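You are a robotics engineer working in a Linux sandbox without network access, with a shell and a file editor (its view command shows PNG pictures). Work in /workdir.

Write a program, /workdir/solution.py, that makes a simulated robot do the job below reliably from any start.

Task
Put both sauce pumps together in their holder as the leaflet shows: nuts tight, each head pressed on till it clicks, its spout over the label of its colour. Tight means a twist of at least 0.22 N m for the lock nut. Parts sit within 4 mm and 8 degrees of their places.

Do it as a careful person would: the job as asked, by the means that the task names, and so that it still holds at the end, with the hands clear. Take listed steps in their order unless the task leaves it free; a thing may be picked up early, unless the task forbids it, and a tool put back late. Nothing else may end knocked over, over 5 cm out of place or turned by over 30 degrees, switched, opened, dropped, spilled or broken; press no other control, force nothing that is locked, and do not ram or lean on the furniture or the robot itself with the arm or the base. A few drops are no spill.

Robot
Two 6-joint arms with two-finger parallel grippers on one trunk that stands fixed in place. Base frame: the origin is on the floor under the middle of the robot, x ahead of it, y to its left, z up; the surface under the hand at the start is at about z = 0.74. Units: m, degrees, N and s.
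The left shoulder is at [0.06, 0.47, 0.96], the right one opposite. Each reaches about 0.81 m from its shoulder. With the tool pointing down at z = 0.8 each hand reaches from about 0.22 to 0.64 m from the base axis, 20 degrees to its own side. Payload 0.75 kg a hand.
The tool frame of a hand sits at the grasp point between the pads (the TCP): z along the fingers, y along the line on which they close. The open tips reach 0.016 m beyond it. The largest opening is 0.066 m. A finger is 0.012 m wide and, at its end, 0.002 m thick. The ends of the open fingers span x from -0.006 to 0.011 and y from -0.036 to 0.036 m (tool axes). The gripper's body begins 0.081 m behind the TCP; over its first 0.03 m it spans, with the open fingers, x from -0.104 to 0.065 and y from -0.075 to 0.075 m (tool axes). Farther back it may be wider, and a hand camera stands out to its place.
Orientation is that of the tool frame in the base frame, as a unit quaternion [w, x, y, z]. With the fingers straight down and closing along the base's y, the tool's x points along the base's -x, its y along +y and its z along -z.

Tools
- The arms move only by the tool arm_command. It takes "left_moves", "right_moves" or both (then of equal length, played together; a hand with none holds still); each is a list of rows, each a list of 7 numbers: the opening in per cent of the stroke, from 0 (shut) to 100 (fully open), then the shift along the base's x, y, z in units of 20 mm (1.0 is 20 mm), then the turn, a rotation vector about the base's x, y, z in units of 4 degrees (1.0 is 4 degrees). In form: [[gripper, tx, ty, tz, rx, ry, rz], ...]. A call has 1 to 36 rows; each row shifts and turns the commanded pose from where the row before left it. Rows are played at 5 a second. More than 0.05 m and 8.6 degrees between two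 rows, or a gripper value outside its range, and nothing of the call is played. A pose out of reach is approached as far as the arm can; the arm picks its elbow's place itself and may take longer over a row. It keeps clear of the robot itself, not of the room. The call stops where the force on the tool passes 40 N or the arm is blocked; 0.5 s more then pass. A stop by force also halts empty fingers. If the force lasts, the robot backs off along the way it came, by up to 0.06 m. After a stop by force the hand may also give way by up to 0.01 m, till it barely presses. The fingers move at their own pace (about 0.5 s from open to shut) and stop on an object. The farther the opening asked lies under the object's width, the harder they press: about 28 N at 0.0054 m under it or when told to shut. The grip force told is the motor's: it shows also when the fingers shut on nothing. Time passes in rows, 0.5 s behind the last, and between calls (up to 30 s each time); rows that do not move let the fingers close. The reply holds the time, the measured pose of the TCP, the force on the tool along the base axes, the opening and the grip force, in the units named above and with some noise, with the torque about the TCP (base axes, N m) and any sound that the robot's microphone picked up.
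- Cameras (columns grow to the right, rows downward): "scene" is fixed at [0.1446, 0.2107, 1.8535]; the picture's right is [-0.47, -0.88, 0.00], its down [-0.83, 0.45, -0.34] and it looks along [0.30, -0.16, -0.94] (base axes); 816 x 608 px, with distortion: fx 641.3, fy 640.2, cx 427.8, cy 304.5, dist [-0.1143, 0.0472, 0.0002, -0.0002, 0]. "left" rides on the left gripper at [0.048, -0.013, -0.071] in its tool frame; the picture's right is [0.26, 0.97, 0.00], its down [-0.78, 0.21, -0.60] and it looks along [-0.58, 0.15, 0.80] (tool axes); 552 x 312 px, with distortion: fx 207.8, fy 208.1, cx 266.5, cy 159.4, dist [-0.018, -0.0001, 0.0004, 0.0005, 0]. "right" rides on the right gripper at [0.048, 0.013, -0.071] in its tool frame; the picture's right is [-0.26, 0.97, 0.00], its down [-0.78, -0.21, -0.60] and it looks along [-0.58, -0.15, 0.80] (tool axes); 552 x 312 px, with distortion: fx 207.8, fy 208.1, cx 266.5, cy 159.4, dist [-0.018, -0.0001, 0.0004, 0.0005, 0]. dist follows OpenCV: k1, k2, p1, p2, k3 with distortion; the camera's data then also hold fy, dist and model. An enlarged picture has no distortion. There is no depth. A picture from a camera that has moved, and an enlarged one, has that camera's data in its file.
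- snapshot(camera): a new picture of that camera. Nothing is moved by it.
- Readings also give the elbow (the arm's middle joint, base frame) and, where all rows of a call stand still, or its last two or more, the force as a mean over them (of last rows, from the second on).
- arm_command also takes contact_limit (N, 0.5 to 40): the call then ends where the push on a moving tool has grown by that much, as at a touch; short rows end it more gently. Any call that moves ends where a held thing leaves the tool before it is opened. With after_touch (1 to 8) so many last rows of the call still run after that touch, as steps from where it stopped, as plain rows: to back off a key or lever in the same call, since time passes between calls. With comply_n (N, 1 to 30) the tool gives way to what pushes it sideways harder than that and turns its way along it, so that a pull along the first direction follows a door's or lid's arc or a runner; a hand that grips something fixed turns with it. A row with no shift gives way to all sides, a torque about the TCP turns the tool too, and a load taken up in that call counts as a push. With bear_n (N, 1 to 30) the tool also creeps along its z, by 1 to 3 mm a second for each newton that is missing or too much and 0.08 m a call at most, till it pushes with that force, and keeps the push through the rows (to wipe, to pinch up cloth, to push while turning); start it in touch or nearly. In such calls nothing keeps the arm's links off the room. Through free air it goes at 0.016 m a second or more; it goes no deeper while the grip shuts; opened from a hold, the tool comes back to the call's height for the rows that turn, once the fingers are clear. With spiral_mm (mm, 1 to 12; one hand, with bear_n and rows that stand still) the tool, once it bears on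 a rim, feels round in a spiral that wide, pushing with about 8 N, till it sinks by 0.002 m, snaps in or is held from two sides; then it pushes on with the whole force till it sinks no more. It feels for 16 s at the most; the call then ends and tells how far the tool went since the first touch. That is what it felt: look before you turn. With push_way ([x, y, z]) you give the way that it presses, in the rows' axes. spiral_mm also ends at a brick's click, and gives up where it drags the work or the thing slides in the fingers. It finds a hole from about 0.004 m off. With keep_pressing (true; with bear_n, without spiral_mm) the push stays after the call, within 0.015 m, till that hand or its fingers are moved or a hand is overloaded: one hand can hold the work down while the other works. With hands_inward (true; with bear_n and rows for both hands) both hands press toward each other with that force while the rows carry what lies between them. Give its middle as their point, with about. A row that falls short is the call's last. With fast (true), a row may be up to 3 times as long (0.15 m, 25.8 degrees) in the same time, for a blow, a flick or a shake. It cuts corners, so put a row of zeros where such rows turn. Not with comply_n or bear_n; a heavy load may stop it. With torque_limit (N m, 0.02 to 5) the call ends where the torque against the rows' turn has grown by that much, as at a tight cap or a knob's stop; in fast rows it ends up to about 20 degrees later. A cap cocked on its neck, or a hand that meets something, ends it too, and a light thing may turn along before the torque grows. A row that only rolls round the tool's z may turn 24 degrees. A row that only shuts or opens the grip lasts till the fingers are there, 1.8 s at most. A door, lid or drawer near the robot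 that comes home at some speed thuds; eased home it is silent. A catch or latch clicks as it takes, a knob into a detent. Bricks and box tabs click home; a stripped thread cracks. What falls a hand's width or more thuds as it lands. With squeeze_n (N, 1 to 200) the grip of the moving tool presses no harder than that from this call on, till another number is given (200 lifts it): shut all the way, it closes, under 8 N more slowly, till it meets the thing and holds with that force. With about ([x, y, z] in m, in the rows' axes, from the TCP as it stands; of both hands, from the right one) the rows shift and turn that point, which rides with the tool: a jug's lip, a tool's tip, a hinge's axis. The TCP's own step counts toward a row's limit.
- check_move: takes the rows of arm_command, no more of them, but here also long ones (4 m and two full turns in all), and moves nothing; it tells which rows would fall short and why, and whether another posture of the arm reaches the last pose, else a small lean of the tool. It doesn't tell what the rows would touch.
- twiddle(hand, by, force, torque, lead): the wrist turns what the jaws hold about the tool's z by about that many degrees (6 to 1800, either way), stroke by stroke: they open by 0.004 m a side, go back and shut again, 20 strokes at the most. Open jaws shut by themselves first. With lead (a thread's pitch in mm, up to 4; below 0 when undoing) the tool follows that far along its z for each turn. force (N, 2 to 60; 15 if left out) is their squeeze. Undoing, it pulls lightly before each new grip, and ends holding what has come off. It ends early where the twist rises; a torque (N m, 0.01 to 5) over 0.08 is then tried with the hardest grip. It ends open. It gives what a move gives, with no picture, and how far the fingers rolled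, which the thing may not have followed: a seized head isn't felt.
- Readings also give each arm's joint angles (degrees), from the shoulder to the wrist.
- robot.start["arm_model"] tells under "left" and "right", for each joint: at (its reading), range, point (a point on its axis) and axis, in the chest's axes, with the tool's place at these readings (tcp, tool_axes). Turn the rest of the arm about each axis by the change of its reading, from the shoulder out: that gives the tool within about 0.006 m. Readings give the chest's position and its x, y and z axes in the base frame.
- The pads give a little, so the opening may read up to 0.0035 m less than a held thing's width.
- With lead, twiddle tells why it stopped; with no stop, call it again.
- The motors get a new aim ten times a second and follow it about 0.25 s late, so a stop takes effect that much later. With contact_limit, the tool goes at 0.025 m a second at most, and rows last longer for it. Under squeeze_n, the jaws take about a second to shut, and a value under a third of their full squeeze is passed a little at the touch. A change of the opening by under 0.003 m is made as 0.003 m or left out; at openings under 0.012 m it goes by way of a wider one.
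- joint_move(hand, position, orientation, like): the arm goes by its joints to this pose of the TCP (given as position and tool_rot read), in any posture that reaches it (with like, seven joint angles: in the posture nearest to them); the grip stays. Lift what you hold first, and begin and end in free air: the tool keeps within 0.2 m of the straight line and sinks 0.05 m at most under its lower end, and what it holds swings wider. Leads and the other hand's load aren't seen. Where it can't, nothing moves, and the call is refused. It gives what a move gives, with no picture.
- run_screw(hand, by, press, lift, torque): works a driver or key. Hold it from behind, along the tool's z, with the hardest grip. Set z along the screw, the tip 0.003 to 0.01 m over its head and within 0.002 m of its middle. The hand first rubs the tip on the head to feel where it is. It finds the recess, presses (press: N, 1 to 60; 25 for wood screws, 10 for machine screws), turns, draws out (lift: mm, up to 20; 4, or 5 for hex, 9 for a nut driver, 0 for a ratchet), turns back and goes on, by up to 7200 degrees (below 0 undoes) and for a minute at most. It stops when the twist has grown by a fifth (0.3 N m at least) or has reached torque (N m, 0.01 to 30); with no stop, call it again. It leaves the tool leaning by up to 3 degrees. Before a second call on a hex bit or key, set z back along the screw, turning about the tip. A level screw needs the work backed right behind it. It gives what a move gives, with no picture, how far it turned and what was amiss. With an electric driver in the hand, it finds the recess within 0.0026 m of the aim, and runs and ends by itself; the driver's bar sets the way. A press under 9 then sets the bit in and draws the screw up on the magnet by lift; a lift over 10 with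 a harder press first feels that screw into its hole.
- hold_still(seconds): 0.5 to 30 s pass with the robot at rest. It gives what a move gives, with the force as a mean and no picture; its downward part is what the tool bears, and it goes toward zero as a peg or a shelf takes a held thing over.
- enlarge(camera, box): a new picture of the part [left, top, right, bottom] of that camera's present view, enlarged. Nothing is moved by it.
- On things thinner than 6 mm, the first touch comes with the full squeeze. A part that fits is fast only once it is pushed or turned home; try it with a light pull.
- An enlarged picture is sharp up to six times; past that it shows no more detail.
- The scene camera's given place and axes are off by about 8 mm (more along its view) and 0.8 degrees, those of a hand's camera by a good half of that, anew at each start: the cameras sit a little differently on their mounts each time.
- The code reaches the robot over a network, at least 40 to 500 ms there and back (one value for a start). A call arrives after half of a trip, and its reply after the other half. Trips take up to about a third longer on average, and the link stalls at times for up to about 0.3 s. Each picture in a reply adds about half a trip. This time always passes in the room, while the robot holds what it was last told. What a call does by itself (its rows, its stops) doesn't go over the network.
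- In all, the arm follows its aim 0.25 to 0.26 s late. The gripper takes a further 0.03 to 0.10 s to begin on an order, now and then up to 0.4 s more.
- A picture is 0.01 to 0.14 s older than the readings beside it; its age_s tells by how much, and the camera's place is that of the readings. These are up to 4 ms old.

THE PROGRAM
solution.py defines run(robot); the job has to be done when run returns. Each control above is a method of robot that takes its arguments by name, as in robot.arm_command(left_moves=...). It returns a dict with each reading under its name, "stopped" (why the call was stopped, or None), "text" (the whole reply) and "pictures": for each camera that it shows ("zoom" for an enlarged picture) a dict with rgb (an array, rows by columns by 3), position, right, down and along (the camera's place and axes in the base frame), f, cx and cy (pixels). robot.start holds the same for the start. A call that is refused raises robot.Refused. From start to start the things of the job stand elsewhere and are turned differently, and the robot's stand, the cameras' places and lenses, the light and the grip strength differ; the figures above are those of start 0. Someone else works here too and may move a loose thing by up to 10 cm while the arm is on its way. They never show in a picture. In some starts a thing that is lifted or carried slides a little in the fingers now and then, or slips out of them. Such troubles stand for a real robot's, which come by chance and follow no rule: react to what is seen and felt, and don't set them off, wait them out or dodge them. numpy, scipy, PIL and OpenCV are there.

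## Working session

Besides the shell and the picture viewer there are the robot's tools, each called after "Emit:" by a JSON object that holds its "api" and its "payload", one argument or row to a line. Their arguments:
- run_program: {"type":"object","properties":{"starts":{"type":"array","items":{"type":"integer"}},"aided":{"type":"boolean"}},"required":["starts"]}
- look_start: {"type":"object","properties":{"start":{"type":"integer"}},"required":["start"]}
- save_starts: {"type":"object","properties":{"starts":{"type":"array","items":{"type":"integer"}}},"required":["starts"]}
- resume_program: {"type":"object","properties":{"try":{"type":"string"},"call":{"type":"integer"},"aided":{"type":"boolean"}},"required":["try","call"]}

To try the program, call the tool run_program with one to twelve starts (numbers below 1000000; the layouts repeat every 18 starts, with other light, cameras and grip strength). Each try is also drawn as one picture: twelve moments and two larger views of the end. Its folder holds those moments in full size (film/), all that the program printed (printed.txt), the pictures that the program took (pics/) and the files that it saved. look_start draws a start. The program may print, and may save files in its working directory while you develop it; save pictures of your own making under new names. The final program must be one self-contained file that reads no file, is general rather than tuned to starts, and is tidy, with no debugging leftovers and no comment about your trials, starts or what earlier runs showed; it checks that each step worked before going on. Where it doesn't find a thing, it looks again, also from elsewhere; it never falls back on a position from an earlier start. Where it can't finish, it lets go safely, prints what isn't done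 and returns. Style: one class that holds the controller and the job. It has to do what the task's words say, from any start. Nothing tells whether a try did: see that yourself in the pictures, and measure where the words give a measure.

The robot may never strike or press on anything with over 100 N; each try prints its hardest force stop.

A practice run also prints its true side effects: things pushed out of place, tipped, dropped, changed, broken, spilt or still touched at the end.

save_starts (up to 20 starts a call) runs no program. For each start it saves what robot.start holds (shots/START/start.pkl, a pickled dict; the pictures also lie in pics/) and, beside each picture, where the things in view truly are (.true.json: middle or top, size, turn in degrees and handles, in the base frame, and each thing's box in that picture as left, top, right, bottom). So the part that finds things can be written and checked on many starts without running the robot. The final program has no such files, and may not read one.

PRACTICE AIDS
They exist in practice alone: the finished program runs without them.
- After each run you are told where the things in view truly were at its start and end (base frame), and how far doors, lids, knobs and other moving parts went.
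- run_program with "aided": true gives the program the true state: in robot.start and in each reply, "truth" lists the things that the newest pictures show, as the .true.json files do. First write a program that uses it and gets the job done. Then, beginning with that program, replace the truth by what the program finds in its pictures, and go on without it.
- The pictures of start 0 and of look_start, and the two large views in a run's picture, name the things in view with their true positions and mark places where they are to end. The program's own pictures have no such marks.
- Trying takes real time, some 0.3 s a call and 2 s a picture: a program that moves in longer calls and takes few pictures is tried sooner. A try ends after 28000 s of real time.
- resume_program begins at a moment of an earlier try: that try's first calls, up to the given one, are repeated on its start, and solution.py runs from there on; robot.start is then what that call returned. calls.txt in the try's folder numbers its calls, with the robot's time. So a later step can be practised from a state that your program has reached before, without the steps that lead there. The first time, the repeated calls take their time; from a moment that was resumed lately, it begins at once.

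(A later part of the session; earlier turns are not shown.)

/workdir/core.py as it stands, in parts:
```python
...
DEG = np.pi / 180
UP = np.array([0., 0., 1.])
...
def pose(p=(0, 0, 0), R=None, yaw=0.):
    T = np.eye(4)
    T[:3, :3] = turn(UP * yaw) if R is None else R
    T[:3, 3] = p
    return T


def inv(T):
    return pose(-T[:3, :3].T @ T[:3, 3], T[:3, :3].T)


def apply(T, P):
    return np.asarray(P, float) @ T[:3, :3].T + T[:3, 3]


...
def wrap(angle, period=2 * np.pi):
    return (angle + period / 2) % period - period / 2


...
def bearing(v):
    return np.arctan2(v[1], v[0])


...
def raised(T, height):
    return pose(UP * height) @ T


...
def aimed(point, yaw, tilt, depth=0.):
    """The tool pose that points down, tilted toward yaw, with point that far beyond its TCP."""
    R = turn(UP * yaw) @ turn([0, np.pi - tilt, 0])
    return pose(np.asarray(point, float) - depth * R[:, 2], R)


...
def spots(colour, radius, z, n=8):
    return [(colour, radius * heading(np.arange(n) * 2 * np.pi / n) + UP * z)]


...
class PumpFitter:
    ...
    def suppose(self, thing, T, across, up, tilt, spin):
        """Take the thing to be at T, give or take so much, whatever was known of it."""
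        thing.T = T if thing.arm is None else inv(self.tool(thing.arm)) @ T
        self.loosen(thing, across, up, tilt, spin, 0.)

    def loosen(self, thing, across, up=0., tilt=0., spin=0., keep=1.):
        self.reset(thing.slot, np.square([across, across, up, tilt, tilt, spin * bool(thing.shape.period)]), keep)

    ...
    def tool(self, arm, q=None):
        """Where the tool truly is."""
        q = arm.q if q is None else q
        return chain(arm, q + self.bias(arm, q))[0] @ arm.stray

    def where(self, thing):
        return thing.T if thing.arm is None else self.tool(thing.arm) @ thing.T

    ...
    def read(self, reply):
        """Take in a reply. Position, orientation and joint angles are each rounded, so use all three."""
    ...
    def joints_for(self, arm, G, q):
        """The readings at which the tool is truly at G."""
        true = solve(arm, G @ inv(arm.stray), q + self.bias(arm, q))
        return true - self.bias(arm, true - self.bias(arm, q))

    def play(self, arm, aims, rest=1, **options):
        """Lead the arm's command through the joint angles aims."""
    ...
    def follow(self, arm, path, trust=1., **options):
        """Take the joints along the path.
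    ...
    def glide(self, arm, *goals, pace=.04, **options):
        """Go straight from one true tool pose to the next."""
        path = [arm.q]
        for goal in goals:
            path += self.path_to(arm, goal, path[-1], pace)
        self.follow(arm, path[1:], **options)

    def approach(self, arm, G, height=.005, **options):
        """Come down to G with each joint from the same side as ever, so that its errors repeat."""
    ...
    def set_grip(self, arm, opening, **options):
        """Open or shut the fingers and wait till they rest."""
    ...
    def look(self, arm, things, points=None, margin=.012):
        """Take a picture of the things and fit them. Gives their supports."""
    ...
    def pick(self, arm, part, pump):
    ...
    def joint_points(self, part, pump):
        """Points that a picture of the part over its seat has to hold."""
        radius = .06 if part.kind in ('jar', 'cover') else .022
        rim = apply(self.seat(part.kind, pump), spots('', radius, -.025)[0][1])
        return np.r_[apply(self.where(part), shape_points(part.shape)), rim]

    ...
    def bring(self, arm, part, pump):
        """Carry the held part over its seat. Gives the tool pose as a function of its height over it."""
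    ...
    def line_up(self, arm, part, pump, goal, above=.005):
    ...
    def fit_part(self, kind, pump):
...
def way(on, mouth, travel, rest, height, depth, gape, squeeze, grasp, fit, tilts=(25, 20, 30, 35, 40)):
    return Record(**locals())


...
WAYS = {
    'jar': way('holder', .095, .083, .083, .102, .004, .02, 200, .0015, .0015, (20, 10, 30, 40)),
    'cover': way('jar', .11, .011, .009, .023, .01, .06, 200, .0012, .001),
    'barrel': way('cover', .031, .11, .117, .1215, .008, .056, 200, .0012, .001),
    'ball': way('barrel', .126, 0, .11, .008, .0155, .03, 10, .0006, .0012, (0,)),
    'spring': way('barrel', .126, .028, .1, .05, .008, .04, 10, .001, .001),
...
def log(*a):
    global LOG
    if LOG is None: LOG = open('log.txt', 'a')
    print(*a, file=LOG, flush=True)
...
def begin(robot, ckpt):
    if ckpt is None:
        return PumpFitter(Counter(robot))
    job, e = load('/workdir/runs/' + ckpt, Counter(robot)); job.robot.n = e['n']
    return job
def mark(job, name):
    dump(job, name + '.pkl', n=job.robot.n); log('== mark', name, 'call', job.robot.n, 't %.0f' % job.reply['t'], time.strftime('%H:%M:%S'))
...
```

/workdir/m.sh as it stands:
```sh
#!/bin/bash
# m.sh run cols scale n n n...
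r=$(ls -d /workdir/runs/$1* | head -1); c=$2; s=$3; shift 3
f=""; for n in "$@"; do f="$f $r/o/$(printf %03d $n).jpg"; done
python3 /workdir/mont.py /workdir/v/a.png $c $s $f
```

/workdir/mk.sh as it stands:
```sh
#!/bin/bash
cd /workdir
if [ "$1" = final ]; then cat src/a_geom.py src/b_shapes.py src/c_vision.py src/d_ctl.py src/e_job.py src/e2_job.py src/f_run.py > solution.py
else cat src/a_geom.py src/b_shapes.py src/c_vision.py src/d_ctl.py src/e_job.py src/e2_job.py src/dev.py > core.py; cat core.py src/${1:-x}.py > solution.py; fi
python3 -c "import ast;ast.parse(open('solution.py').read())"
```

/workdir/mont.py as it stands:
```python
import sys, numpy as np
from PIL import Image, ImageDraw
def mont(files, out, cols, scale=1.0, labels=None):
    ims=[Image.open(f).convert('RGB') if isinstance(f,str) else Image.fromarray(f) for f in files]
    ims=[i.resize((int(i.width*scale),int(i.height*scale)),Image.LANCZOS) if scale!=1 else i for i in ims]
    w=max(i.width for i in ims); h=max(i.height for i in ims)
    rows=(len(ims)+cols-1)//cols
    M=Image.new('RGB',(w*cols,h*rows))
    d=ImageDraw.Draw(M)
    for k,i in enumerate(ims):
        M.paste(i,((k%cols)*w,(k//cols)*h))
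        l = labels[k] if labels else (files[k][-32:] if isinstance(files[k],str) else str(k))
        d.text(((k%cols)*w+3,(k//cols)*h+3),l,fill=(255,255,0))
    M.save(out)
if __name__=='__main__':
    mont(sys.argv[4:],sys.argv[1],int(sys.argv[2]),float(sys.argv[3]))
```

```bash
cd /workdir; cat runs/023*/log.txt | cut -c1-130
```

```text
  hold cost 0.0 tilt 25
   look 319 right spring 0.88 [-0.41  0.32 -0.01  0.01 -0.01  0.  ] n61 s0.4
   look 321 right spring 0.82 [-0.33 -0.11  0.01  0.01 -0.03  0.06] n64 s0.9
  at grasp [-0.35 -0.62  0.06 -0.09  0.02 -0.28]
  shut 0.024 8.3 [ 0.55 -0.04  0.98 -0.2  -0.02  0.02]
  lifted 0.024
   look 326 right spring 0.92 [ 0.01 -0.56  0.26 -1.44 -1.61 -0.01] n48 s1.3
      moved spring (np.float64(0.8), np.float64(4.1))
   look 329 right spring 0.81 [-3.29 -4.53  2.2  -1.61 -0.08  0.01] n47 s2.0
   look 329 right barrel 0.71 [-0.01 -0.28  0.05  0.02  0.01  0.  ] n54 s1.2
   look 330 left barrel 0.91 [-0.15  0.11  0.   -0.01  0.    0.  ] n86 s0.6
   look 330 left spring 0.83 [ 1.74  1.19 -2.   -0.91  0.6  -0.01] n42 s4.4
  off [-1.91 -2.8   1.79 -2.74  0.73 -0.16] change [ 1.79  2.88 -0.5   2.43 -0.38  0.01]
   look 333 right spring 0.80 [-0.27 -0.11  0.82  0.15  0.32 -0.  ] n47 s1.7
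   look 333 right barrel 0.78 [ 0.01 -0.01 -0.    0.01 -0.01 -0.  ] n52 s0.3
   look 334 left barrel 0.90 [-0.11  0.08  0.01  0.01  0.01  0.  ] n83 s0.9
   look 334 left spring 0.79 [ 0.47  0.4  -1.09 -0.42  0.36  0.  ] n43 s2.4
  off [ 0.34  1.26 -0.44 -0.18  0.58 -0.33] change [-0.01 -0.3  -0.4   0.21 -0.64 -0.  ]
  lined [-0.13  0.7   7.08 -0.02  0.03  0.17]
  entered [-0.52 -0.99 -7.71  0.08 -0.15  0.2 ] [-0.1, -0.4, -1.2]
   look 337 left spring 0.80 [ 0.25 -0.47  0.02 -0.67  0.97 -0.01] n25 s1.9
  depth [ -0.29  -1.44  -7.69  -1.28   0.29 -89.82]
  down [ 0.12 -0.41  0.49  0.2   0.01 -0.27] [1.2, 0.8, -1.0]
   look 339 left spring 0.00 [0. 0. 0. 0. 0. 0.] None
  text [] []
   look 342 left barrel 0.95 [-0.14  0.07  0.02  0.01  0.02  0.  ] n48 s1.7
   look 342 left spring 0.00 [0. 0. 0. 0. 0. 0.] None
   look 343 right barrel 0.76 [-0.03 -0.06  0.01  0.04 -0.03 -0.  ] n66 s1.1
   look 343 right spring 0.00 [0. 0. 0. 0. 0. 0.] None
  seated [   0.21    0.1  -100.02   -0.2     0.16  -90.01]
   truth return spring [0.391, -0.046, 0.826] -80.0 0 [0.796, 0.856]
   truth return spring [0.404, 0.074, 0.826] -66.0 0 [0.796, 0.856]
== mark spring1 call 343 t 821 00:18:33
  hold cost 0.5 tilt 35
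   look 346 right plunger 0.91 [ 1.08  0.48 -0.06  0.02 -0.01 -0.  ] n41 s1.0
   look 348 right plunger 0.88 [ 0.05  0.18 -0.03  0.01  0.02  0.  ] n52 s1.1
  at grasp [-0.23 -0.93 -0.29  0.12  0.09  0.07]
  shut 0.0087 28.0 [ 0.   -1.45  0.06 -0.11 -0.04 -0.04]
  lifted 0.0087
   look 353 right plunger 0.86 [-0.26 -1.12  0.23 -0.01  0.6   0.01] n52 s0.9
      moved plunger (np.float64(0.87), np.float64(4.1))
   look 356 right plunger 0.87 [-0.34 -1.05 -3.41 -1.47  0.64  0.01] n48 s0.9
   look 356 right barrel 0.00 [0. 0. 0. 0. 0. 0.] None
   look 357 left barrel 0.93 [-0.02  0.19  0.01  0.   -0.   -0.  ] n70 s0.5
   look 357 left plunger 0.96 [ 0.03  0.66 -0.94  0.64 -0.58  0.02] n48 s1.4
  off [ 0.54 -0.24 -0.4  -0.97  0.55  0.13] change [ 0.25  0.99  3.3   0.9  -0.18 -0.  ]
   look 358 right plunger 0.84 [-0.08 -0.04 -0.01 -0.16  0.21 -0.  ] n48 s0.6
   look 358 right barrel 0.00 [0. 0. 0. 0. 0. 0.] None
   look 359 left barrel 0.95 [-0.06  0.05  0.01 -0.   -0.    0.  ] n68 s0.5
   look 359 left plunger 0.97 [ 0.13  0.02 -0.1   0.07 -0.19  0.01] n48 s0.6
  off [ 0.53 -0.23 -0.41 -1.02  0.62  0.15] change [ 0.03  0.14  0.03  0.11 -0.13  0.  ]
  lined [-0.56 -0.34  0.62  0.03  0.17  0.16]
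  entered [ 0.58  2.4  -2.82  0.62 -0.39  0.  ] [-1.8, -2.3, 2.8]
   look 363 left plunger 0.97 [-0.08 -0.64 -0.63 -0.32 -0.25 -0.  ] n46 s0.9
  depth [ 0.5   1.71 -3.45  0.21 -0.9  20.  ]
   look 365 right plunger 0.88 [-0.04  0.13  0.22  0.    0.42  0.01] n48 s0.7
   look 365 right barrel 0.00 [0. 0. 0. 0. 0. 0.] None
   look 366 left barrel 0.92 [ 0.4   0.61 -0.01 -0.01 -0.    0.  ] n86 s1.2
   look 366 left plunger 0.96 [ 0.1   0.14  0.11  0.18 -0.19  0.  ] n48 s0.6
  off [ 1.73  1.17 11.21  0.67  0.08 -0.36] change [ 0.39  0.52 -0.39 -0.15 -0.32  0.  ]
  lined [-0.   -0.18 -0.68 -0.14  0.04 -0.08]
  entered [ 1.19  2.04 -3.43  0.58 -0.32 -0.02] [-1.4, -0.6, -1.0]
   look 372 left plunger 0.95 [-1.22 -1.37 -0.19 -1.    0.42  0.  ] n46 s2.1
  depth [-0.12  0.55 -3.62 -0.37 -0.04 19.99]
  down [ 0.13  0.48  1.81  0.13 -0.05 -0.16] [1.1, 2.1, 0.5]
   look 374 left plunger 0.95 [-0.28 -0.11  0.04 -0.07  0.01  0.  ] n16 s0.5
  text [] []
   look 377 left barrel 0.86 [-0.11  0.06  0.01  0.    0.   -0.  ] n80 s0.7
   look 377 left plunger 0.91 [-0.18  0.23 -0.1  -0.25 -0.03  0.  ] n34 s0.7
   look 378 right barrel 0.97 [-0.05 -0.05  0.01  0.01 -0.01 -0.  ] n12 s0.7
   look 378 right plunger 0.99 [ 0.15 -0.23 -0.5   0.2  -0.02  0.  ] n29 s1.7
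  seated [  0.25  -0.04 -38.65  -0.07  -0.23  20.  ]
   truth pump plunger [0.405, 0.074, 0.906] -43.0 0 [0.856, 0.956]
   truth pump plunger [0.572, -0.416, 0.795] -75.0 0 [0.745, 0.845]
== mark plunger0 call 378 t 901 00:21:14
  hold cost 0.0 tilt 25
   look 380 right plunger 0.71 [ 0.68 -0.49 -0.11  0.01  0.01  0.  ] n51 s1.2
   look 382 right plunger 0.83 [-0.01  0.12 -0.02  0.01 -0.01 -0.  ] n64 s0.7
  at grasp [-0.01 -0.99  1.13 -0.1  -0.26  0.03]
  shut 0.0087 27.6 [ 0.77 -0.89  1.61 -0.05 -0.4   0.01]
  lifted 0.0087
   look 388 right plunger 0.80 [ 0.17 -0.27  0.3   0.38  0.34  0.  ] n55 s0.5
   look 391 right plunger 0.79 [ 0.1  -0.18 -0.77 -0.39 -0.02  0.  ] n55 s1.2
   look 391 right barrel 0.80 [-0.06 -0.23  0.08  0.01 -0.   -0.  ] n23 s1.9
   look 392 left barrel 0.92 [-0.11  0.01 -0.   -0.01  0.01  0.  ] n81 s0.5
   look 392 left plunger 0.92 [-0.44 -0.43  1.35  0.01 -0.18  0.01] n46 s1.5
  off [ 1.3  -1.46  6.51 -0.5   0.41  0.08] change [-0.11  0.31  0.46  0.33  0.15 -0.  ]
  lined [ 0.91 -0.15  0.22  0.13 -0.35  0.21]
  entered [-0.14 -0.34 -7.27  0.28 -0.06 -0.24] [-0.8, -0.4, -1.5]
   look 396 left plunger 1.00 [-0.1  -0.17 -0.25 -0.32 -0.21  0.  ] n42 s0.5
  depth [-0.27 -0.51 -7.51 -0.33 -0.35 29.76]
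  down [-0.85 -2.01  2.63  0.1  -0.06  0.17] [-1.7, -2.3, -2.1]
   look 398 left plunger 0.94 [-0.07  0.01  0.01  0.04 -0.07  0.  ] n15 s0.3
  text [] []
      moved barrel (np.float64(0.86), np.float64(3.5))
   look 401 left barrel 0.87 [-0.67 -0.15  0.05 -0.05  0.1   0.  ] n79 s1.1
   look 401 left plunger 0.91 [-0.38  0.04 -0.22 -0.07 -0.4  -0.  ] n34 s1.1
   look 402 right barrel 0.94 [ 0.02 -0.6   0.09  0.06 -0.06 -0.  ] n35 s1.2
   look 402 right plunger 0.89 [ 0.57 -0.37 -0.6   0.05  0.11  0.  ] n34 s1.1
  seated [  0.29  -0.47 -38.78  -0.25  -0.52  30.  ]
   truth pump plunger [0.405, 0.074, 0.906] -43.0 0 [0.856, 0.956]
   truth pump plunger [0.39, -0.048, 0.906] -23.0 0 [0.856, 0.956]
== mark plunger1 call 402 t 960 00:23:13
  hold cost 0.5 tilt 30
   look 404 right nut 0.90 [ 0.95  0.6  -0.11  0.08 -0.03  0.  ] n59 s1.8
   look 406 right nut 0.89 [-0.1   0.24 -0.02 -0.01 -0.02 -0.  ] n58 s0.8
  at grasp [ 0.75 -0.17 -0.12  0.19 -0.12  0.06]
  shut 0.051 27.9 [-0.17 -0.5  -0.06  0.28  0.05 -0.08]
  lifted 0.051
   look 412 right nut 0.86 [ 0.15 -0.41  0.3  -0.15 -0.04  0.  ] n41 s0.4
== mark nutpicked call 412 t 986 00:23:45
   look 415 right nut 0.97 [-0.25 -0.17  0.35 -0.64  0.54 -0.01] n41 s1.7
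   look 415 right plunger 0.00 [0. 0. 0. 0. 0. 0.] None
   look 416 left plunger 1.00 [ 0.4   0.07  0.01  0.07 -0.04  0.  ] n12 s1.1
   look 416 left nut 0.91 [ 0.7  -1.64  0.7   0.14  0.01 -0.04] n37 s2.0
  off [-2.22 -3.05 -3.27 -2.11  1.22  0.07] change [ 0.77  0.43 -0.39  0.57 -0.54  0.  ]
== mark nutlined call 421 t 1016 00:24:41
   truth pump plunger [0.405, 0.074, 0.906] -43.0 0 [0.856, 0.956]
   truth pump plunger [0.39, -0.048, 0.906] -23.0 0 [0.856, 0.956]
   truth lock nut [0.403, 0.076, 0.957] -64.0 1 [0.945, 0.97]
  entered [ 1.5  -0.54 -1.14  0.1  -0.41  0.27] [1.3, 1.1, -0.5]
   look 423 left nut 0.96 [ 0.24 -0.46 -0.03  0.16  0.01 -0.01] n37 s1.3
   look 423 left plunger 1.00 [ 0.14 -0.07 -0.   -0.01  0.01 -0.  ] n12 s0.7
   look 424 right nut 0.96 [-0.01  0.    0.01 -0.05  0.05  0.  ] n41 s0.7
   look 424 right plunger 0.00 [0. 0. 0. 0. 0. 0.] None
   truth pump plunger [0.405, 0.074, 0.906] -43.0 0 [0.856, 0.956]
   truth pump plunger [0.39, -0.048, 0.906] -23.0 0 [0.856, 0.956]
   truth lock nut [0.405, 0.074, 0.946] -64.0 1 [0.933, 0.959]
  entered [ 0.03 -1.71 -8.25  0.05 -0.15 -0.12] [0.9, -0.3, -0.7]
   look 426 left nut 0.93 [ 0.17 -0.19 -0.12  0.   -0.01 -0.  ] n38 s0.7
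   look 426 left plunger 0.00 [0. 0. 0. 0. 0. 0.] None
   look 427 right nut 0.96 [-0.01 -0.    0.01 -0.03  0.02 -0.  ] n41 s0.7
   look 427 right plunger 0.87 [ 0.26 -0.27 -0.1   0.09  0.01  0.  ] n14 s1.7
   truth pump plunger [0.404, 0.074, 0.906] -42.0 0 [0.856, 0.956]
   truth pump plunger [0.39, -0.048, 0.906] -23.0 0 [0.856, 0.956]
   truth lock nut [0.404, 0.073, 0.939] -65.0 0 [0.926, 0.951]
== mark nutentered call 427 t 1024 00:25:13
```

```bash
cd /workdir && ./m.sh 023 3 .55 358 359 363 372 415 416 424 426 427
```

```text
(no output)
```

View /workdir/v/a.png

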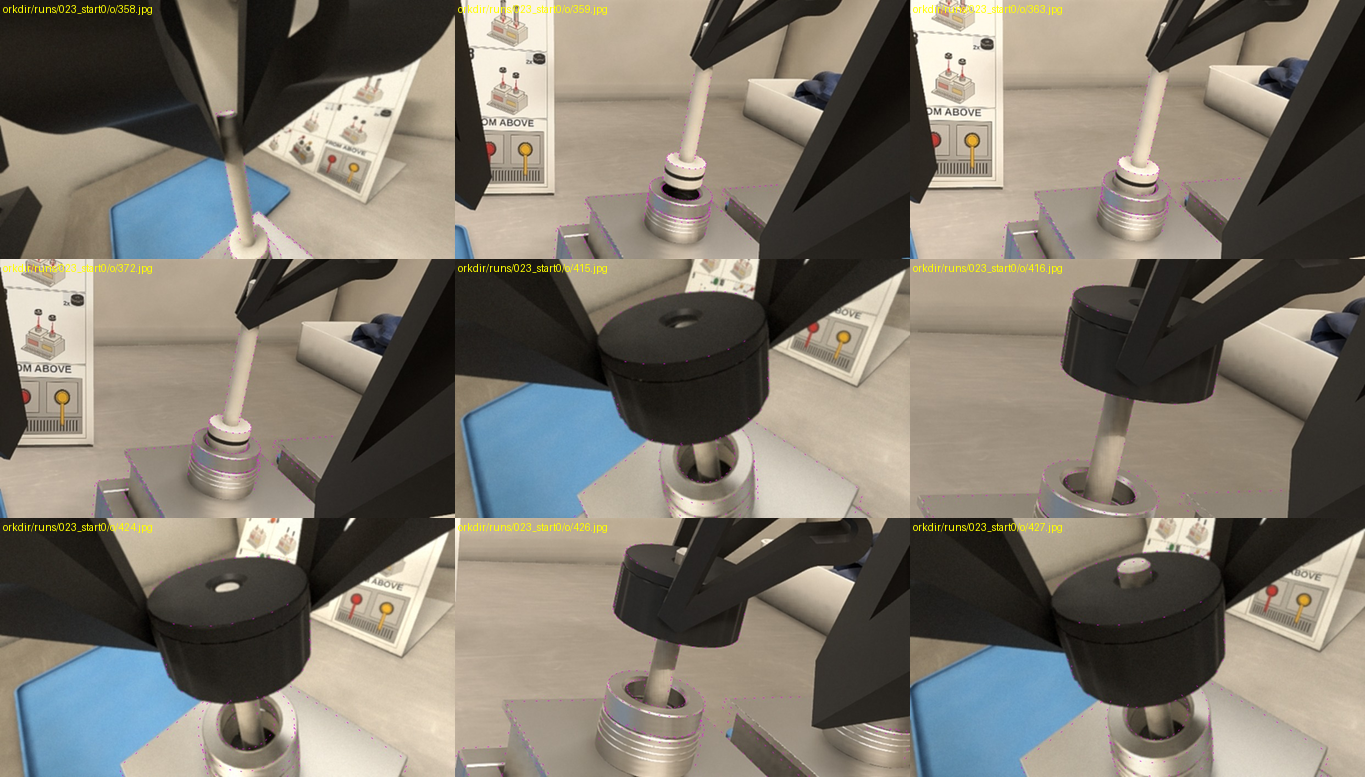

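```bash
cd /workdir
cat > src/x.py <<'E'
def tr(job, tag):
    for t in job.robot.truth:
        if t['name'] == 'lock nut' and t['centre'][1] > -.1: log(tag, t['centre'], t['yaw'], t['tilt'], job.reply['right_wrist_torque'], job.reply['right_force'], (job.tool(job.right) @ job.H)[:3, 3] * 1000, job.reply['stopped'], [l for l in job.reply['text'].split('\n') if 'heard' in l])
def run(robot):
    job = begin(robot, '023_start0/nutentered.pkl'); arm = job.right
    try:
        pump = job.pumps[0]; part = job.parts['nut'][0]; job.H = part.T
        c = pump.parts['barrel'].T[:3, 3] * [1, 1, 0]
        yaw0 = bearing(job.where(part)[:, 0])
        for z in (.90, .885, .878, .872):
            job.glide(arm, pose(c + UP * z, yaw=yaw0) @ inv(part.T), pace=.015, trust=0); tr(job, 'down %.3f' % z)
        job.look(job.left, [pump.parts['barrel'], part], apply(pose(c), spots('', .04, .87)[0][1]))
        mark(job, 'nutdown')
        z = job.where(part)[2, 3]
        radial = job.radial(arm, c)
        def G(phi, z): return aimed(c + UP * (z + .014), radial + phi, 30 * DEG, .01) @ pose((-.002, 0, 0))
        def swing(a, b, z, step, **kw):
            path = [arm.q]
            for s in np.linspace(0, 1, int(abs(b - a) / step * 1.5) + 3)[1:]:
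                path.append(job.joints_for(arm, G(a + (b - a) * s * s * (3 - 2 * s), z), path[-1]))
            job.follow(arm, path[1:], **kw)
        job.set_grip(arm, .066); tr(job, 'released')
        part.arm = arm.load = None; job.suppose(part, pose(c + UP * z), .001, .002, .01, 0)
        job.look(job.left, [part]); z = part.T[2, 3]
        phi = 0
        for k in range(16):
            swing(phi, 40 * DEG, z, 8 * DEG, trust=.5); tr(job, ' back')
            job.set_grip(arm, 0); tr(job, ' shut')
            swing(40 * DEG, -40 * DEG, z - .002, 6 * DEG, trust=0, torque_limit=.25); tr(job, 'turn%d' % k)
            phi = wrap(bearing(job.tool(arm)[:3, 1]) - np.pi / 2 - radial)
            stopped = job.reply['stopped']
            job.set_grip(arm, .066); tr(job, ' open')
            z = [t for t in job.robot.truth if t['name'] == 'lock nut' and t['centre'][1] > -.1][0]['foot_top_z'][0]
            if stopped and k > 1: break
        job.look(job.left, [part])
        mark(job, 'nutturned')
    except Exception:
        log(traceback.format_exc())
E
./mk.sh
```

```text
(no output)
```

Emit:
{"api": "resume_program", "payload": {
  "try": "runs/023_start0",
  "call": 427,
  "aided": true
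}}

```text
start 0: the program ran to its end; ended at 1260 s after 78 calls; force stops 0; side effects: none; picture: runs/024_start0/film.png
truly, at the start (base frame, m): sauce pump holder middle [0.422, 0.013, 0.787], turned 85.0 degrees; square sauce jar middle [0.562, 0.402, 0.8], turned 143.0 degrees; jar cover middle [0.388, 0.397, 0.76], turned -92.0 degrees; pump barrel middle [0.535, -0.191, 0.808], turned -90.0 degrees; pump plunger middle [0.535, -0.326, 0.795], turned -90.0 degrees; return spring middle [0.46, -0.191, 0.775], turned -90.0 degrees; valve ball middle [0.39, -0.191, 0.753], turned -90.0 degrees; portion collar middle [0.315, -0.191, 0.752], turned -90.0 degrees; square sauce jar middle [0.533, 0.255, 0.8], turned -92.0 degrees; jar cover middle [0.368, 0.261, 0.76], turned 179.0 degrees; pump barrel middle [0.535, -0.256, 0.808], turned -90.0 degrees; pump plunger middle [0.572, -0.416, 0.795], turned -75.0 degrees; return spring middle [0.46, -0.256, 0.775], turned -90.0 degrees; valve ball middle [0.39, -0.256, 0.753], turned -90.0 degrees; portion collar middle [0.315, -0.256, 0.752], turned -90.0 degrees; lock nut middle [0.45, -0.313, 0.757], turned -90.0 degrees
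truly, at the end (base frame, m): sauce pump holder middle [0.423, 0.013, 0.787], turned 85.0 degrees; square sauce jar middle [0.402, 0.075, 0.807], turned 83.0 degrees; jar cover middle [0.402, 0.075, 0.868], turned -99.0 degrees; pump barrel middle [0.39, -0.046, 0.831], turned -66.0 degrees; pump plunger middle [0.402, 0.076, 0.906], turned -50.0 degrees; portion collar middle [0.315, -0.191, 0.752], turned -90.0 degrees; square sauce jar middle [0.389, -0.044, 0.807], turned 175.0 degrees; jar cover middle [0.39, -0.046, 0.868], turned 175.0 degrees; pump barrel middle [0.402, 0.076, 0.831], turned -69.0 degrees; pump plunger middle [0.39, -0.047, 0.906], turned -21.0 degrees; portion collar middle [0.315, -0.256, 0.752], turned -90.0 degrees; lock nut middle [0.45, -0.313, 0.757], turned -90.0 degrees; red pump head middle [0.338, -0.321, 0.758], turned -90.0 degrees; lock nut middle [0.402, 0.075, 0.886], turned -79.0 degrees; yellow pump head middle [0.316, -0.487, 0.753], turned -71.0 degrees; sauce jar tray middle [0.46, 0.326, 0.746], turned -92.0 degrees
```

```bash
cd /workdir; cat runs/024*/log.txt | cut -c1-230
```

```text
down 0.900 [0.403, 0.073, 0.915] -65.0 1 [-0.07, 0.08, -0.01] [-0.5, -0.3, -0.1] [406.56  69.56 903.29] None []
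down 0.885 [0.403, 0.071, 0.899] -64.0 1 [-0.07, 0.06, -0.03] [0.9, 0.9, -0.3] [406.37  67.79 887.17] None []
down 0.878 [0.403, 0.074, 0.896] -62.0 0 [0.19, -0.16, 0.01] [-1.2, -1.2, -0.9] [406.34  70.9  882.89] None []
down 0.872 [0.404, 0.076, 0.896] -62.0 0 [-0.27, -0.06, -0.02] [2.0, 3.7, 4.0] [407.64  73.58 882.68] None []
   look 432 left barrel 0.00 [0. 0. 0. 0. 0. 0.] None
   look 432 left nut 0.91 [ 0.04 -0.23  0.99 -0.19  0.11 -0.  ] n26 s2.3
== mark nutdown call 432 t 1036 00:34:59
released [0.404, 0.076, 0.895] -62.0 0 [-0.03, 0.06, -0.01] [0.5, 1.1, 0.3] [407.52  71.13 880.56] None []
   look 434 left nut 0.91 [ 0.82  0.6  -0.99 -0.01 -0.15  0.  ] n30 s1.7
 back [0.404, 0.076, 0.895] -62.0 0 [0.05, -0.08, -0.07] [-3.3, -3.9, -1.1] [407.84  69.17 885.05] None []
 shut [0.403, 0.077, 0.896] -63.0 0 [-0.08, -0.1, 0.06] [2.6, 2.8, 2.9] [405.86  71.37 885.25] None []
turn0 [0.404, 0.078, 0.896] -145.0 2 [0.33, 0.03, 0.06] [-3.7, -3.6, 0.8] [404.27  73.57 885.72] None []
 open [0.404, 0.076, 0.895] -146.0 0 [-0.1, 0.0, -0.03] [-0.3, 1.4, 0.4] [407.43  71.76 885.53] None []
 back [0.404, 0.076, 0.895] -146.0 0 [0.05, -0.12, -0.07] [-2.7, -2.3, -0.6] [407.67  71.02 883.95] None []
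 shut [0.403, 0.078, 0.895] -147.0 0 [0.02, -0.11, -0.04] [0.8, 1.0, 0.7] [404.96  73.07 884.32] None []
turn1 [0.402, 0.078, 0.895] 132.0 2 [0.17, 0.07, 0.01] [-0.5, -0.5, 1.0] [403.93  73.65 885.23] None []
 open [0.402, 0.076, 0.894] 132.0 0 [-0.07, 0.07, -0.03] [1.0, 3.3, 0.8] [404.6   72.05 883.41] None []
 back [0.402, 0.076, 0.894] 132.0 0 [-0.01, -0.04, -0.05] [-1.8, -1.8, -0.9] [406.96  70.47 883.25] None []
 shut [0.404, 0.077, 0.894] 133.0 0 [-0.16, -0.04, 0.05] [4.7, 4.1, 2.7] [406.29  71.88 883.01] None []
turn2 [0.403, 0.077, 0.895] 52.0 2 [0.18, 0.17, 0.03] [3.1, 4.8, 3.9] [404.14  73.06 884.19] None []
 open [0.403, 0.076, 0.893] 52.0 0 [0.1, 0.01, 0.01] [-1.3, -2.4, -0.4] [404.73  71.95 883.75] None []
 back [0.403, 0.076, 0.893] 52.0 0 [0.02, 0.0, -0.02] [-0.2, -1.4, 0.6] [408.15  69.98 880.7 ] None []
 shut [0.404, 0.077, 0.894] 53.0 0 [0.14, -0.08, -0.04] [-3.8, -3.5, -0.1] [406.02  70.22 881.  ] None []
turn3 [0.404, 0.078, 0.895] -27.0 2 [0.0, 0.14, -0.02] [-0.6, 0.4, 0.0] [402.9   72.57 882.35] None []
 open [0.404, 0.077, 0.893] -27.0 0 [-0.07, 0.07, -0.05] [0.8, 1.5, 0.5] [404.29  72.57 882.28] None []
 back [0.404, 0.077, 0.893] -27.0 0 [0.01, -0.06, -0.02] [-1.9, -2.5, 0.1] [406.25  70.48 880.49] None []
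 shut [0.404, 0.077, 0.893] -27.0 0 [0.08, -0.16, -0.05] [-1.6, -1.2, 0.1] [406.08  70.5  880.49] None []
turn4 [0.404, 0.078, 0.893] -108.0 2 [0.2, 0.11, 0.03] [1.3, 3.6, 2.2] [403.95  73.69 881.65] None []
 open [0.404, 0.076, 0.892] -108.0 0 [0.09, 0.01, 0.01] [0.2, -0.6, 0.2] [404.58  72.51 880.51] None []
 back [0.404, 0.076, 0.892] -108.0 0 [0.08, -0.05, -0.06] [-3.3, -4.1, -1.0] [406.96  70.12 879.35] None []
 shut [0.404, 0.078, 0.892] -108.0 0 [-0.11, 0.02, 0.08] [2.6, 1.8, 4.4] [406.46  71.76 879.72] None []
turn5 [0.404, 0.078, 0.893] 172.0 2 [0.18, 0.2, 0.02] [2.8, 5.7, 3.2] [404.33  73.88 881.03] None []
 open [0.404, 0.076, 0.891] 172.0 0 [-0.12, 0.04, -0.02] [1.6, 4.9, 1.2] [404.92  71.57 878.27] None []
 back [0.404, 0.076, 0.891] 172.0 0 [0.07, -0.04, -0.07] [-3.1, -4.1, -0.9] [406.45  70.23 878.15] None []
 shut [0.403, 0.078, 0.891] 173.0 0 [-0.14, -0.1, 0.07] [3.5, 3.9, 2.1] [405.14  72.64 878.35] None []
turn6 [0.402, 0.078, 0.892] 92.0 2 [0.29, 0.14, 0.03] [-2.9, -2.5, 0.7] [403.7   73.1  879.85] None []
 open [0.403, 0.077, 0.891] 92.0 0 [-0.07, 0.04, -0.06] [1.4, 4.1, 0.7] [404.35  71.88 876.61] None []
 back [0.403, 0.077, 0.891] 92.0 0 [0.08, -0.05, -0.06] [-3.4, -4.5, -0.7] [406.91  70.46 878.17] None []
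 shut [0.404, 0.078, 0.891] 92.0 0 [0.1, 0.08, 0.0] [-0.7, -1.0, 1.7] [406.51  70.91 878.05] None []
turn7 [0.405, 0.079, 0.891] 11.0 2 [0.28, 0.12, 0.03] [0.8, 2.6, 2.6] [404.12  73.82 879.02] None []
 open [0.404, 0.077, 0.89] 11.0 0 [0.01, 0.02, -0.01] [0.0, 1.6, -0.5] [404.95  72.63 878.07] None []
 back [0.404, 0.077, 0.89] 11.0 0 [0.03, -0.06, -0.03] [-1.4, -0.1, -0.5] [406.87  71.56 877.41] None []
 shut [0.404, 0.077, 0.89] 12.0 0 [-0.15, 0.02, 0.02] [0.3, 0.3, 0.6] [406.22  71.16 877.27] None []
turn8 [0.403, 0.077, 0.891] -68.0 2 [0.34, -0.01, 0.07] [-0.9, -2.6, -0.8] [403.49  72.85 878.53] None []
 open [0.403, 0.076, 0.889] -68.0 0 [0.11, -0.01, 0.04] [-1.2, -3.2, 0.3] [405.4   70.77 878.33] None []
 back [0.403, 0.076, 0.889] -68.0 0 [0.07, -0.06, -0.03] [-3.8, -3.9, -1.7] [407.21  70.2  875.96] None []
 shut [0.404, 0.077, 0.89] -68.0 0 [0.09, -0.05, -0.02] [-5.2, -4.3, 0.1] [405.5   71.54 878.15] None []
turn9 [0.404, 0.078, 0.89] -149.0 2 [0.03, 0.1, -0.03] [-1.8, -1.6, 0.2] [404.45  73.   879.36] None []
 open [0.404, 0.077, 0.889] -149.0 0 [-0.09, 0.03, -0.01] [0.5, 3.2, 1.2] [406.    72.56 878.75] None []
 back [0.404, 0.077, 0.889] -149.0 0 [0.1, -0.07, -0.06] [-3.1, -4.2, -1.0] [406.27  69.88 875.9 ] None []
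 shut [0.404, 0.077, 0.889] -149.0 0 [0.05, -0.02, -0.07] [-5.2, -5.5, -0.9] [405.96  69.92 876.67] None []
turn10 [0.405, 0.079, 0.889] 130.0 2 [0.33, -0.05, 0.03] [-1.6, -4.4, 1.6] [403.89  73.69 877.73] None []
 open [0.404, 0.077, 0.888] 130.0 0 [-0.08, 0.02, -0.04] [1.4, 3.2, 0.0] [406.26  71.79 873.79] None []
 back [0.404, 0.077, 0.888] 130.0 0 [0.04, -0.05, -0.04] [-2.3, -1.7, -0.7] [408.25  70.65 874.96] None []
 shut [0.404, 0.078, 0.888] 130.0 0 [-0.1, 0.06, 0.07] [0.7, 0.8, 3.7] [406.21  71.91 875.77] None []
turn11 [0.404, 0.078, 0.889] 50.0 2 [0.2, 0.01, -0.01] [-0.5, -1.0, -0.2] [404.29  73.38 877.03] None []
 open [0.404, 0.077, 0.887] 50.0 0 [0.1, 0.0, 0.05] [-1.7, -5.1, -1.4] [404.97  71.71 876.66] None []
 back [0.404, 0.077, 0.887] 50.0 0 [-0.07, 0.06, 0.04] [3.0, 4.2, 0.2] [406.93  71.28 872.98] None []
 shut [0.404, 0.077, 0.888] 50.0 0 [0.06, 0.08, -0.01] [0.1, 0.9, 0.8] [405.8   70.89 872.67] None []
turn12 [0.403, 0.077, 0.889] -31.0 2 [0.35, 0.15, -0.01] [-2.4, -2.0, 0.1] [403.37  72.53 874.37] None []
 open [0.403, 0.076, 0.887] -31.0 0 [-0.07, 0.07, -0.06] [1.7, 3.7, 1.0] [405.06  70.99 872.44] None []
 back [0.403, 0.076, 0.887] -31.0 0 [0.05, -0.07, -0.03] [-3.7, -4.4, -0.8] [405.99  70.53 874.37] None []
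 shut [0.404, 0.077, 0.887] -31.0 0 [0.05, -0.11, -0.02] [-1.5, -1.9, 0.4] [406.34  71.57 874.88] None []
STOP stopped in row 22 (right hand): the torque grew by the amount asked; the commanded pose is now the measured one t: 1258.3
left_position: [0.2571, 0.2176, 0.9959]
left_tool_rot: [0.304, 0.292, 0.899, -0.117]
left_force: [-0.2, -0.6, -0.9]
left_wrist_torque: [0.0, 0.02, 0.01]
left_grip_width: 0.066
left_finger_force: 0.0
left_joint angles: [59.9, -26.4, 0.0, 136.2, -21.8, 36.1, 37.7]
left_elbow: [0.0201, 0.5391
turn13 [0.402, 0.076, 0.887] -80.0 1 [0.09, 0.19, 0.09] [1.9, 4.0, 2.7] [405.91  72.79 874.58] stopped in row 22 (right hand): the torque grew by the amount asked; the commanded pose is now the measured one []
 open [0.402, 0.075, 0.886] -79.0 0 [-0.01, -0.03, 0.01] [2.2, 4.6, -0.5] [405.36  72.43 869.53] None []
   look 505 left nut 0.00 [0. 0. 0. 0. 0. 0.] None
== mark nutturned call 505 t 1260 00:45:19
```

```bash
cd /workdir
cat > src/x.py <<'E'
def tr(job, tag, *names):
    log(tag, [(t['centre'], t['yaw'], t['tilt'], t['foot_top_z'][0]) for n in names for t in job.robot.truth if n in t['name'] and t['centre'][1] > .02 and t['centre'][1] < .15], job.reply['right_wrist_torque'], job.reply['right_force'], job.reply['stopped'], [l for l in job.reply['text'].split('\n') if 'heard' in l])
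def run(robot):
    job = begin(robot, '024_start0/nutturned.pkl'); arm = job.right
    WAYS['collar'] = way('plunger', .1, .03, .058, .009, .0145, .04, 200, .0008, .0006)
    WAYS['red head'] = way('plunger', .1, .0, .0, .019, .012, .056, 200, .001, .0006)
    try:
        pump = job.pumps[0]; part = job.parts['nut'][0]; part.seated = True; pump.parts['nut'] = part
        c = pump.parts['barrel'].T[:3, 3] * [1, 1, 0]
        job.suppose(part, pose(c + UP * .8735), .002, .001, .01, 0)
        job.look(job.left, [part, pump.parts['cover'], pump.parts['plunger']])
        radial = job.radial(arm, c); z = .8735; c = part.T[:3, 3] * [1, 1, 0]
        def G(phi, z): return aimed(c + UP * (z + .014), radial + phi, 30 * DEG, .01) @ pose((-.002, 0, 0))
        def swing(a, b, z, step, **kw):
            path = [arm.q]
            for s in np.linspace(0, 1, int(abs(b - a) / step) + 2)[1:]:
                path.append(job.joints_for(arm, G(a + (b - a) * s, z), path[-1]))
            job.follow(arm, path[1:], **kw)
        def now(): return wrap(bearing(job.tool(arm)[:3, 1]) - np.pi / 2 - radial)
        swing(now(), 25 * DEG, z, 8 * DEG); job.set_grip(arm, 0)
        for lim in (.25, .35, .45, .6, .8):
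            swing(now(), now() - 25 * DEG, z, 3 * DEG, trust=0, torque_limit=lim); tr(job, 'lim %.2f phi %.1f' % (lim, now() / DEG), 'nut', 'cover', 'holder')
            if now() < -35 * DEG: break
        job.set_grip(arm, .066); tr(job, 'open', 'nut', 'cover')
        job.glide(arm, raised(job.tool(arm), .09)); mark(job, 'torqued')
        job.look(job.left, [part, pump.parts['cover'], pump.parts['plunger']])
        job.fit_part('collar', pump); tr(job, 'collar', 'collar', 'plunger'); mark(job, 'collar0')
        head = job.parts['red head'][0]; log('head', head.T[:3, 3], bearing(head.T[:, 0]) / DEG)
        job.holds = lambda arm, part: [(aimed(UP * .019, yaw, tilt * DEG, .012) @ pose((-.002, 0, 0)), 0) for yaw in np.r_[-40:41:10, 140:221:10] * DEG for tilt in (30, 35)]
        job.pick(arm, head, pump)
        goal = job.bring(arm, head, pump)
        job.line_up(arm, head, pump, goal); mark(job, 'headlined')
        pts = np.r_[job.joint_points(head, pump), [apply(pump.parts['barrel'].T, UP * .1)]]
        job.approach(arm, goal(-.007), .012, trust=0); tr(job, 'entered', 'head', 'plunger')
        for eye in (job.left, arm): job.look(eye, [head, pump.parts['plunger']], pts)
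        job.look(job.left, [pump.parts['nut']], pts)
        for F in (4, 8, 12, 16, 20, 25, 30):
            job.play(arm, [], rest=5, bear_n=F, push_way=[0, 0, -1], comply_n=2); arm.lag = np.zeros(6)
            tr(job, 'F %d %s' % (F, job.where(head)[:3, 3] * 1000), 'head', 'plunger', 'holder'); log(job.reply['text'].split('\n')[0][:200])
            if 'click' in job.reply['text']: break
        job.look(job.left, [head], pts)
        job.glide(arm, goal(-.008), pace=.015); tr(job, 'up', 'head', 'plunger')
        job.set_grip(arm, .056); head.arm = arm.load = None; head.T = goal(-.008) @ head.T
        job.glide(arm, raised(job.tool(arm), .04)); job.loosen(head, .002, .004, .02, .05); job.look(job.left, [head], pts); tr(job, 'end', 'head', 'plunger')
    except Exception:
        log(traceback.format_exc())
E
./mk.sh
```

```text
(no output)
```

Emit:
{"api": "resume_program", "payload": {
  "try": "runs/024_start0",
  "call": 505,
  "aided": true
}}

```text
start 0: the program ran to its end; ended at 1372 s after 47 calls; force stops 0; side effects: none; picture: runs/025_start0/film.png
truly, at the start (base frame, m): sauce pump holder middle [0.422, 0.013, 0.787], turned 85.0 degrees; square sauce jar middle [0.562, 0.402, 0.8], turned 143.0 degrees; jar cover middle [0.388, 0.397, 0.76], turned -92.0 degrees; pump barrel middle [0.535, -0.191, 0.808], turned -90.0 degrees; pump plunger middle [0.535, -0.326, 0.795], turned -90.0 degrees; return spring middle [0.46, -0.191, 0.775], turned -90.0 degrees; valve ball middle [0.39, -0.191, 0.753], turned -90.0 degrees; portion collar middle [0.315, -0.191, 0.752], turned -90.0 degrees; square sauce jar middle [0.533, 0.255, 0.8], turned -92.0 degrees; jar cover middle [0.368, 0.261, 0.76], turned 179.0 degrees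; pump barrel middle [0.535, -0.256, 0.808], turned -90.0 degrees; pump plunger middle [0.572, -0.416, 0.795], turned -75.0 degrees; return spring middle [0.46, -0.256, 0.775], turned -90.0 degrees; valve ball middle [0.39, -0.256, 0.753], turned -90.0 degrees; portion collar middle [0.315, -0.256, 0.752], turned -90.0 degrees; lock nut middle [0.45, -0.313, 0.757], turned -90.0 degrees
truly, at the end (base frame, m): sauce pump holder middle [0.423, 0.013, 0.787], turned 85.0 degrees; square sauce jar middle [0.402, 0.075, 0.807], turned 83.0 degrees; jar cover middle [0.402, 0.075, 0.868], turned -99.0 degrees; pump barrel middle [0.39, -0.046, 0.831], turned -66.0 degrees; pump plunger middle [0.402, 0.076, 0.906], turned -51.0 degrees; portion collar middle [0.315, -0.191, 0.752], turned -90.0 degrees; square sauce jar middle [0.389, -0.044, 0.807], turned 175.0 degrees; jar cover middle [0.39, -0.045, 0.868], turned 175.0 degrees; pump barrel middle [0.402, 0.076, 0.831], turned -69.0 degrees; pump plunger middle [0.39, -0.047, 0.906], turned -21.0 degrees; portion collar middle [0.402, 0.076, 0.906], turned -74.0 degrees; lock nut middle [0.45, -0.313, 0.757], turned -90.0 degrees; red pump head middle [0.338, -0.321, 0.758], turned -90.0 degrees; lock nut middle [0.402, 0.075, 0.886], turned -83.0 degrees; yellow pump head middle [0.316, -0.487, 0.753], turned -71.0 degrees; sauce pump tray middle [0.425, -0.291, 0.752], turned -90.0 degrees
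```

```bash
cd /workdir; cat runs/025*/log.txt | grep -v '^left_' | cut -c1-330
```

```text
   look 506 left nut 0.93 [-0.38 -0.52  0.13 -0.22 -0.06  0.  ] n15 s0.6
   look 506 left cover 0.92 [-0.25  0.71  0.05  0.01 -0.   -2.79] n82 s3.6
   look 506 left plunger 0.17 [0. 0. 0. 0. 0. 0.] n19 s1.0
STOP stopped in row 3 (right hand): the torque grew by the amount asked; the commanded pose is now the measured one t: 1268.1
lim 0.25 phi 25.3 [([0.403, 0.075, 0.888], -78.0, 1, 0.875), ([0.402, 0.075, 0.87], -97.0, 1, 0.853)] [0.08, -0.1, 0.02] [-4.4, -6.0, 0.0] stopped in row 3 (right hand): the torque grew by the amount asked; the commanded pose is now the measured one []
STOP stopped in row 3 (right hand): the torque grew by the amount asked; the commanded pose is now the measured one t: 1269.5
lim 0.35 phi 24.4 [([0.402, 0.075, 0.887], -79.0, 1, 0.874), ([0.402, 0.075, 0.869], -98.0, 1, 0.853)] [0.12, -0.12, -0.03] [-4.1, -4.9, 0.2] stopped in row 3 (right hand): the torque grew by the amount asked; the commanded pose is now the measured one []
STOP stopped in row 3 (right hand): the torque grew by the amount asked; the commanded pose is now the measured one t: 1270.8
lim 0.45 phi 23.5 [([0.403, 0.076, 0.888], -80.0, 1, 0.875), ([0.403, 0.076, 0.87], -98.0, 1, 0.854)] [0.07, -0.07, -0.02] [-2.9, -2.0, 0.0] stopped in row 3 (right hand): the torque grew by the amount asked; the commanded pose is now the measured one []
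STOP stopped in row 4 (right hand): the torque grew by the amount asked; the commanded pose is now the measured one t: 1272.4
lim 0.60 phi 21.8 [([0.401, 0.075, 0.887], -81.0, 1, 0.874), ([0.401, 0.075, 0.869], -98.0, 1, 0.853)] [0.08, -0.09, -0.04] [-3.6, -4.7, -0.3] stopped in row 4 (right hand): the torque grew by the amount asked; the commanded pose is now the measured one []
lim 0.80 phi -2.3 [([0.401, 0.076, 0.887], -83.0, 1, 0.874), ([0.402, 0.076, 0.869], -99.0, 1, 0.853)] [-0.11, 0.3, 0.22] [0.8, 0.7, 1.0] None []
open [([0.402, 0.075, 0.886], -83.0, 0, 0.874), ([0.402, 0.075, 0.868], -99.0, 0, 0.853)] [-0.09, 0.08, -0.02] [2.7, 2.4, 0.5] None []
== mark torqued call 516 t 1280 00:59:59
   look 517 left nut 0.97 [ 0.24 -0.13 -0.24  0.04  0.02 -0.  ] n60 s1.1
   look 517 left cover 0.94 [-0.2   0.19  0.07 -0.01  0.02 -0.29] n83 s2.2
   look 517 left plunger 0.95 [-0.34 -0.18 -0.   -0.07  0.05  0.  ] n21 s1.3
  hold cost 0.5 tilt 30
   look 519 right collar 0.88 [ 1.07  0.76  0.01 -0.01 -0.05 -0.  ] n58 s1.3
   look 521 right collar 0.81 [-0.37  0.38 -0.02  0.02 -0.02  0.  ] n57 s1.0
  at grasp [-0.17 -0.1   1.08 -0.09 -0.15  0.03]
  shut 0.021 27.7 [-0.61 -0.03  1.26  0.38 -0.13 -0.25]
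  lifted 0.021
   look 527 right collar 0.84 [-0.24  0.29  0.16  0.48 -0.05 -0.  ] n41 s0.4
   look 529 right collar 0.87 [-0.15 -0.18  0.23 -1.07  0.65  0.  ] n41 s2.0
   look 529 right plunger 0.92 [-0.83  0.32  0.04 -0.04 -0.06 -0.  ] n24 s2.1
      moved plunger (np.float64(0.84), np.float64(1.2))
   look 530 left plunger 0.90 [-1.13  1.    0.01 -0.09 -0.   -0.  ] n28 s1.2
   look 530 left collar 1.00 [-0.34 -0.64  0.69 -0.2  -0.38  0.03] n18 s1.8
  off [ 3.23 -6.3   0.38 -2.22  0.91  0.11] change [-1.32  3.48 -0.51  1.27 -0.35 -0.  ]
   look 536 right collar 0.86 [-0.03  0.03 -0.04 -0.31  0.37  0.  ] n40 s1.0
   look 536 right plunger 0.88 [ 0.55 -1.01  0.01 -0.06  0.02 -0.  ] n28 s1.5
   look 537 left plunger 0.85 [-0.06  0.21  0.05 -0.04 -0.04  0.  ] n29 s1.5
   look 537 left collar 1.00 [-0.23 -0.62  0.55 -0.03 -0.31  0.  ] n22 s1.8
  off [-0.89  1.02  2.16 -0.01 -0.03 -0.23] change [ 0.81 -0.35 -0.22  0.39 -0.16 -0.  ]
  lined [ 0.4  -0.1   0.21  0.22 -0.07 -0.21]
  entered [-0.13 -0.24 -5.49  0.09 -0.12 -0.04] [-2.4, -3.6, -1.0]
   look 544 left collar 1.00 [ 0.29 -0.3  -0.14 -0.28 -0.86 -0.  ] n23 s1.5
  depth [  0.1   -0.49  -5.6    0.43  -1.04 -30.04]
  down [ 1.1  -1.55  4.24  0.06 -0.38  0.38] [-1.9, -3.7, -0.6]
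   look 546 left collar 0.95 [ 0.27 -0.36  0.11 -0.31 -0.17 -0.01] n22 s1.3
  text [] []
   look 549 left plunger 0.98 [-0.13  0.14  0.04  0.02 -0.01  0.  ] n21 s1.1
   look 549 left collar 0.89 [ 0.47 -0.57  1.51 -0.27  0.05 -0.  ] n46 s1.5
   look 550 right plunger 1.00 [-0.06 -0.06  0.05  0.06 -0.01  0.  ] n28 s1.2
   look 550 right collar 0.90 [-0.4   0.55  0.58  0.09 -0.1   0.  ] n41 s1.8
  seated [  0.18  -0.07 -55.75   0.01   0.01 -30.  ]
collar [([0.402, 0.076, 0.906], -74.0, 0, 0.899), ([0.402, 0.076, 0.906], -51.0, 0, 0.856)] [0.1, -0.07, -0.03] [-1.8, -1.6, -2.1] None []
== mark collar0 call 550 t 1363 01:02:02
head [ 0.37 -0.33  0.74] 179.56346033018008
  hold cost 0.0 tilt 35
   look 552 right red head 0.79 [ 0.62 -0.11  0.01  0.06 -0.17  0.02] n70 s2.1
Traceback (most recent call last):
  File "solution.py", line 1302, in run
    job.pick(arm, head, pump)
    ~~~~~~~~^^^^^^^^^^^^^^^^^
  File "solution.py", line 1090, in pick
    self.look(arm, [part])
    ~~~~~~~~~^^^^^^^^^^^^^
  File "solution.py", line 1014, in look
    save(self, view)
    ~~~~^^^^^^^^^^^^
  File "solution.py", line 1259, in save
    dump(job, 'o/%03d.pkl' % job.robot.n, view=v)
    ~~~~^^^^^^^^^^^^^^^^^^^^^^^^^^^^^^^^^^^^^^^^^
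  File "solution.py", line 1237, in dump
    pickle.dump((d, extra), open(name, 'wb'))
    ~~~~~~~~~~~^^^^^^^^^^^^^^^^^^^^^^^^^^^^^^
AttributeError: Can't get local object 'run.<locals>.<lambda>'
```

```bash
cd /workdir
python3 - <<'E'
s=open('src/x.py').read()
a=s.index("        pump = job.pumps[0]; part"); b=s.index("        head = job.parts")
s=s[:a]+"        pump = job.pumps[0]\n"+s[b:]
s=s.replace("024_start0/nutturned.pkl","025_start0/collar0.pkl").replace("job.holds = lambda arm, part:","PumpFitter.holds = lambda self, arm, part:")
open('src/x.py','w').write(s)
E
./mk.sh
```

```text
(no output)
```

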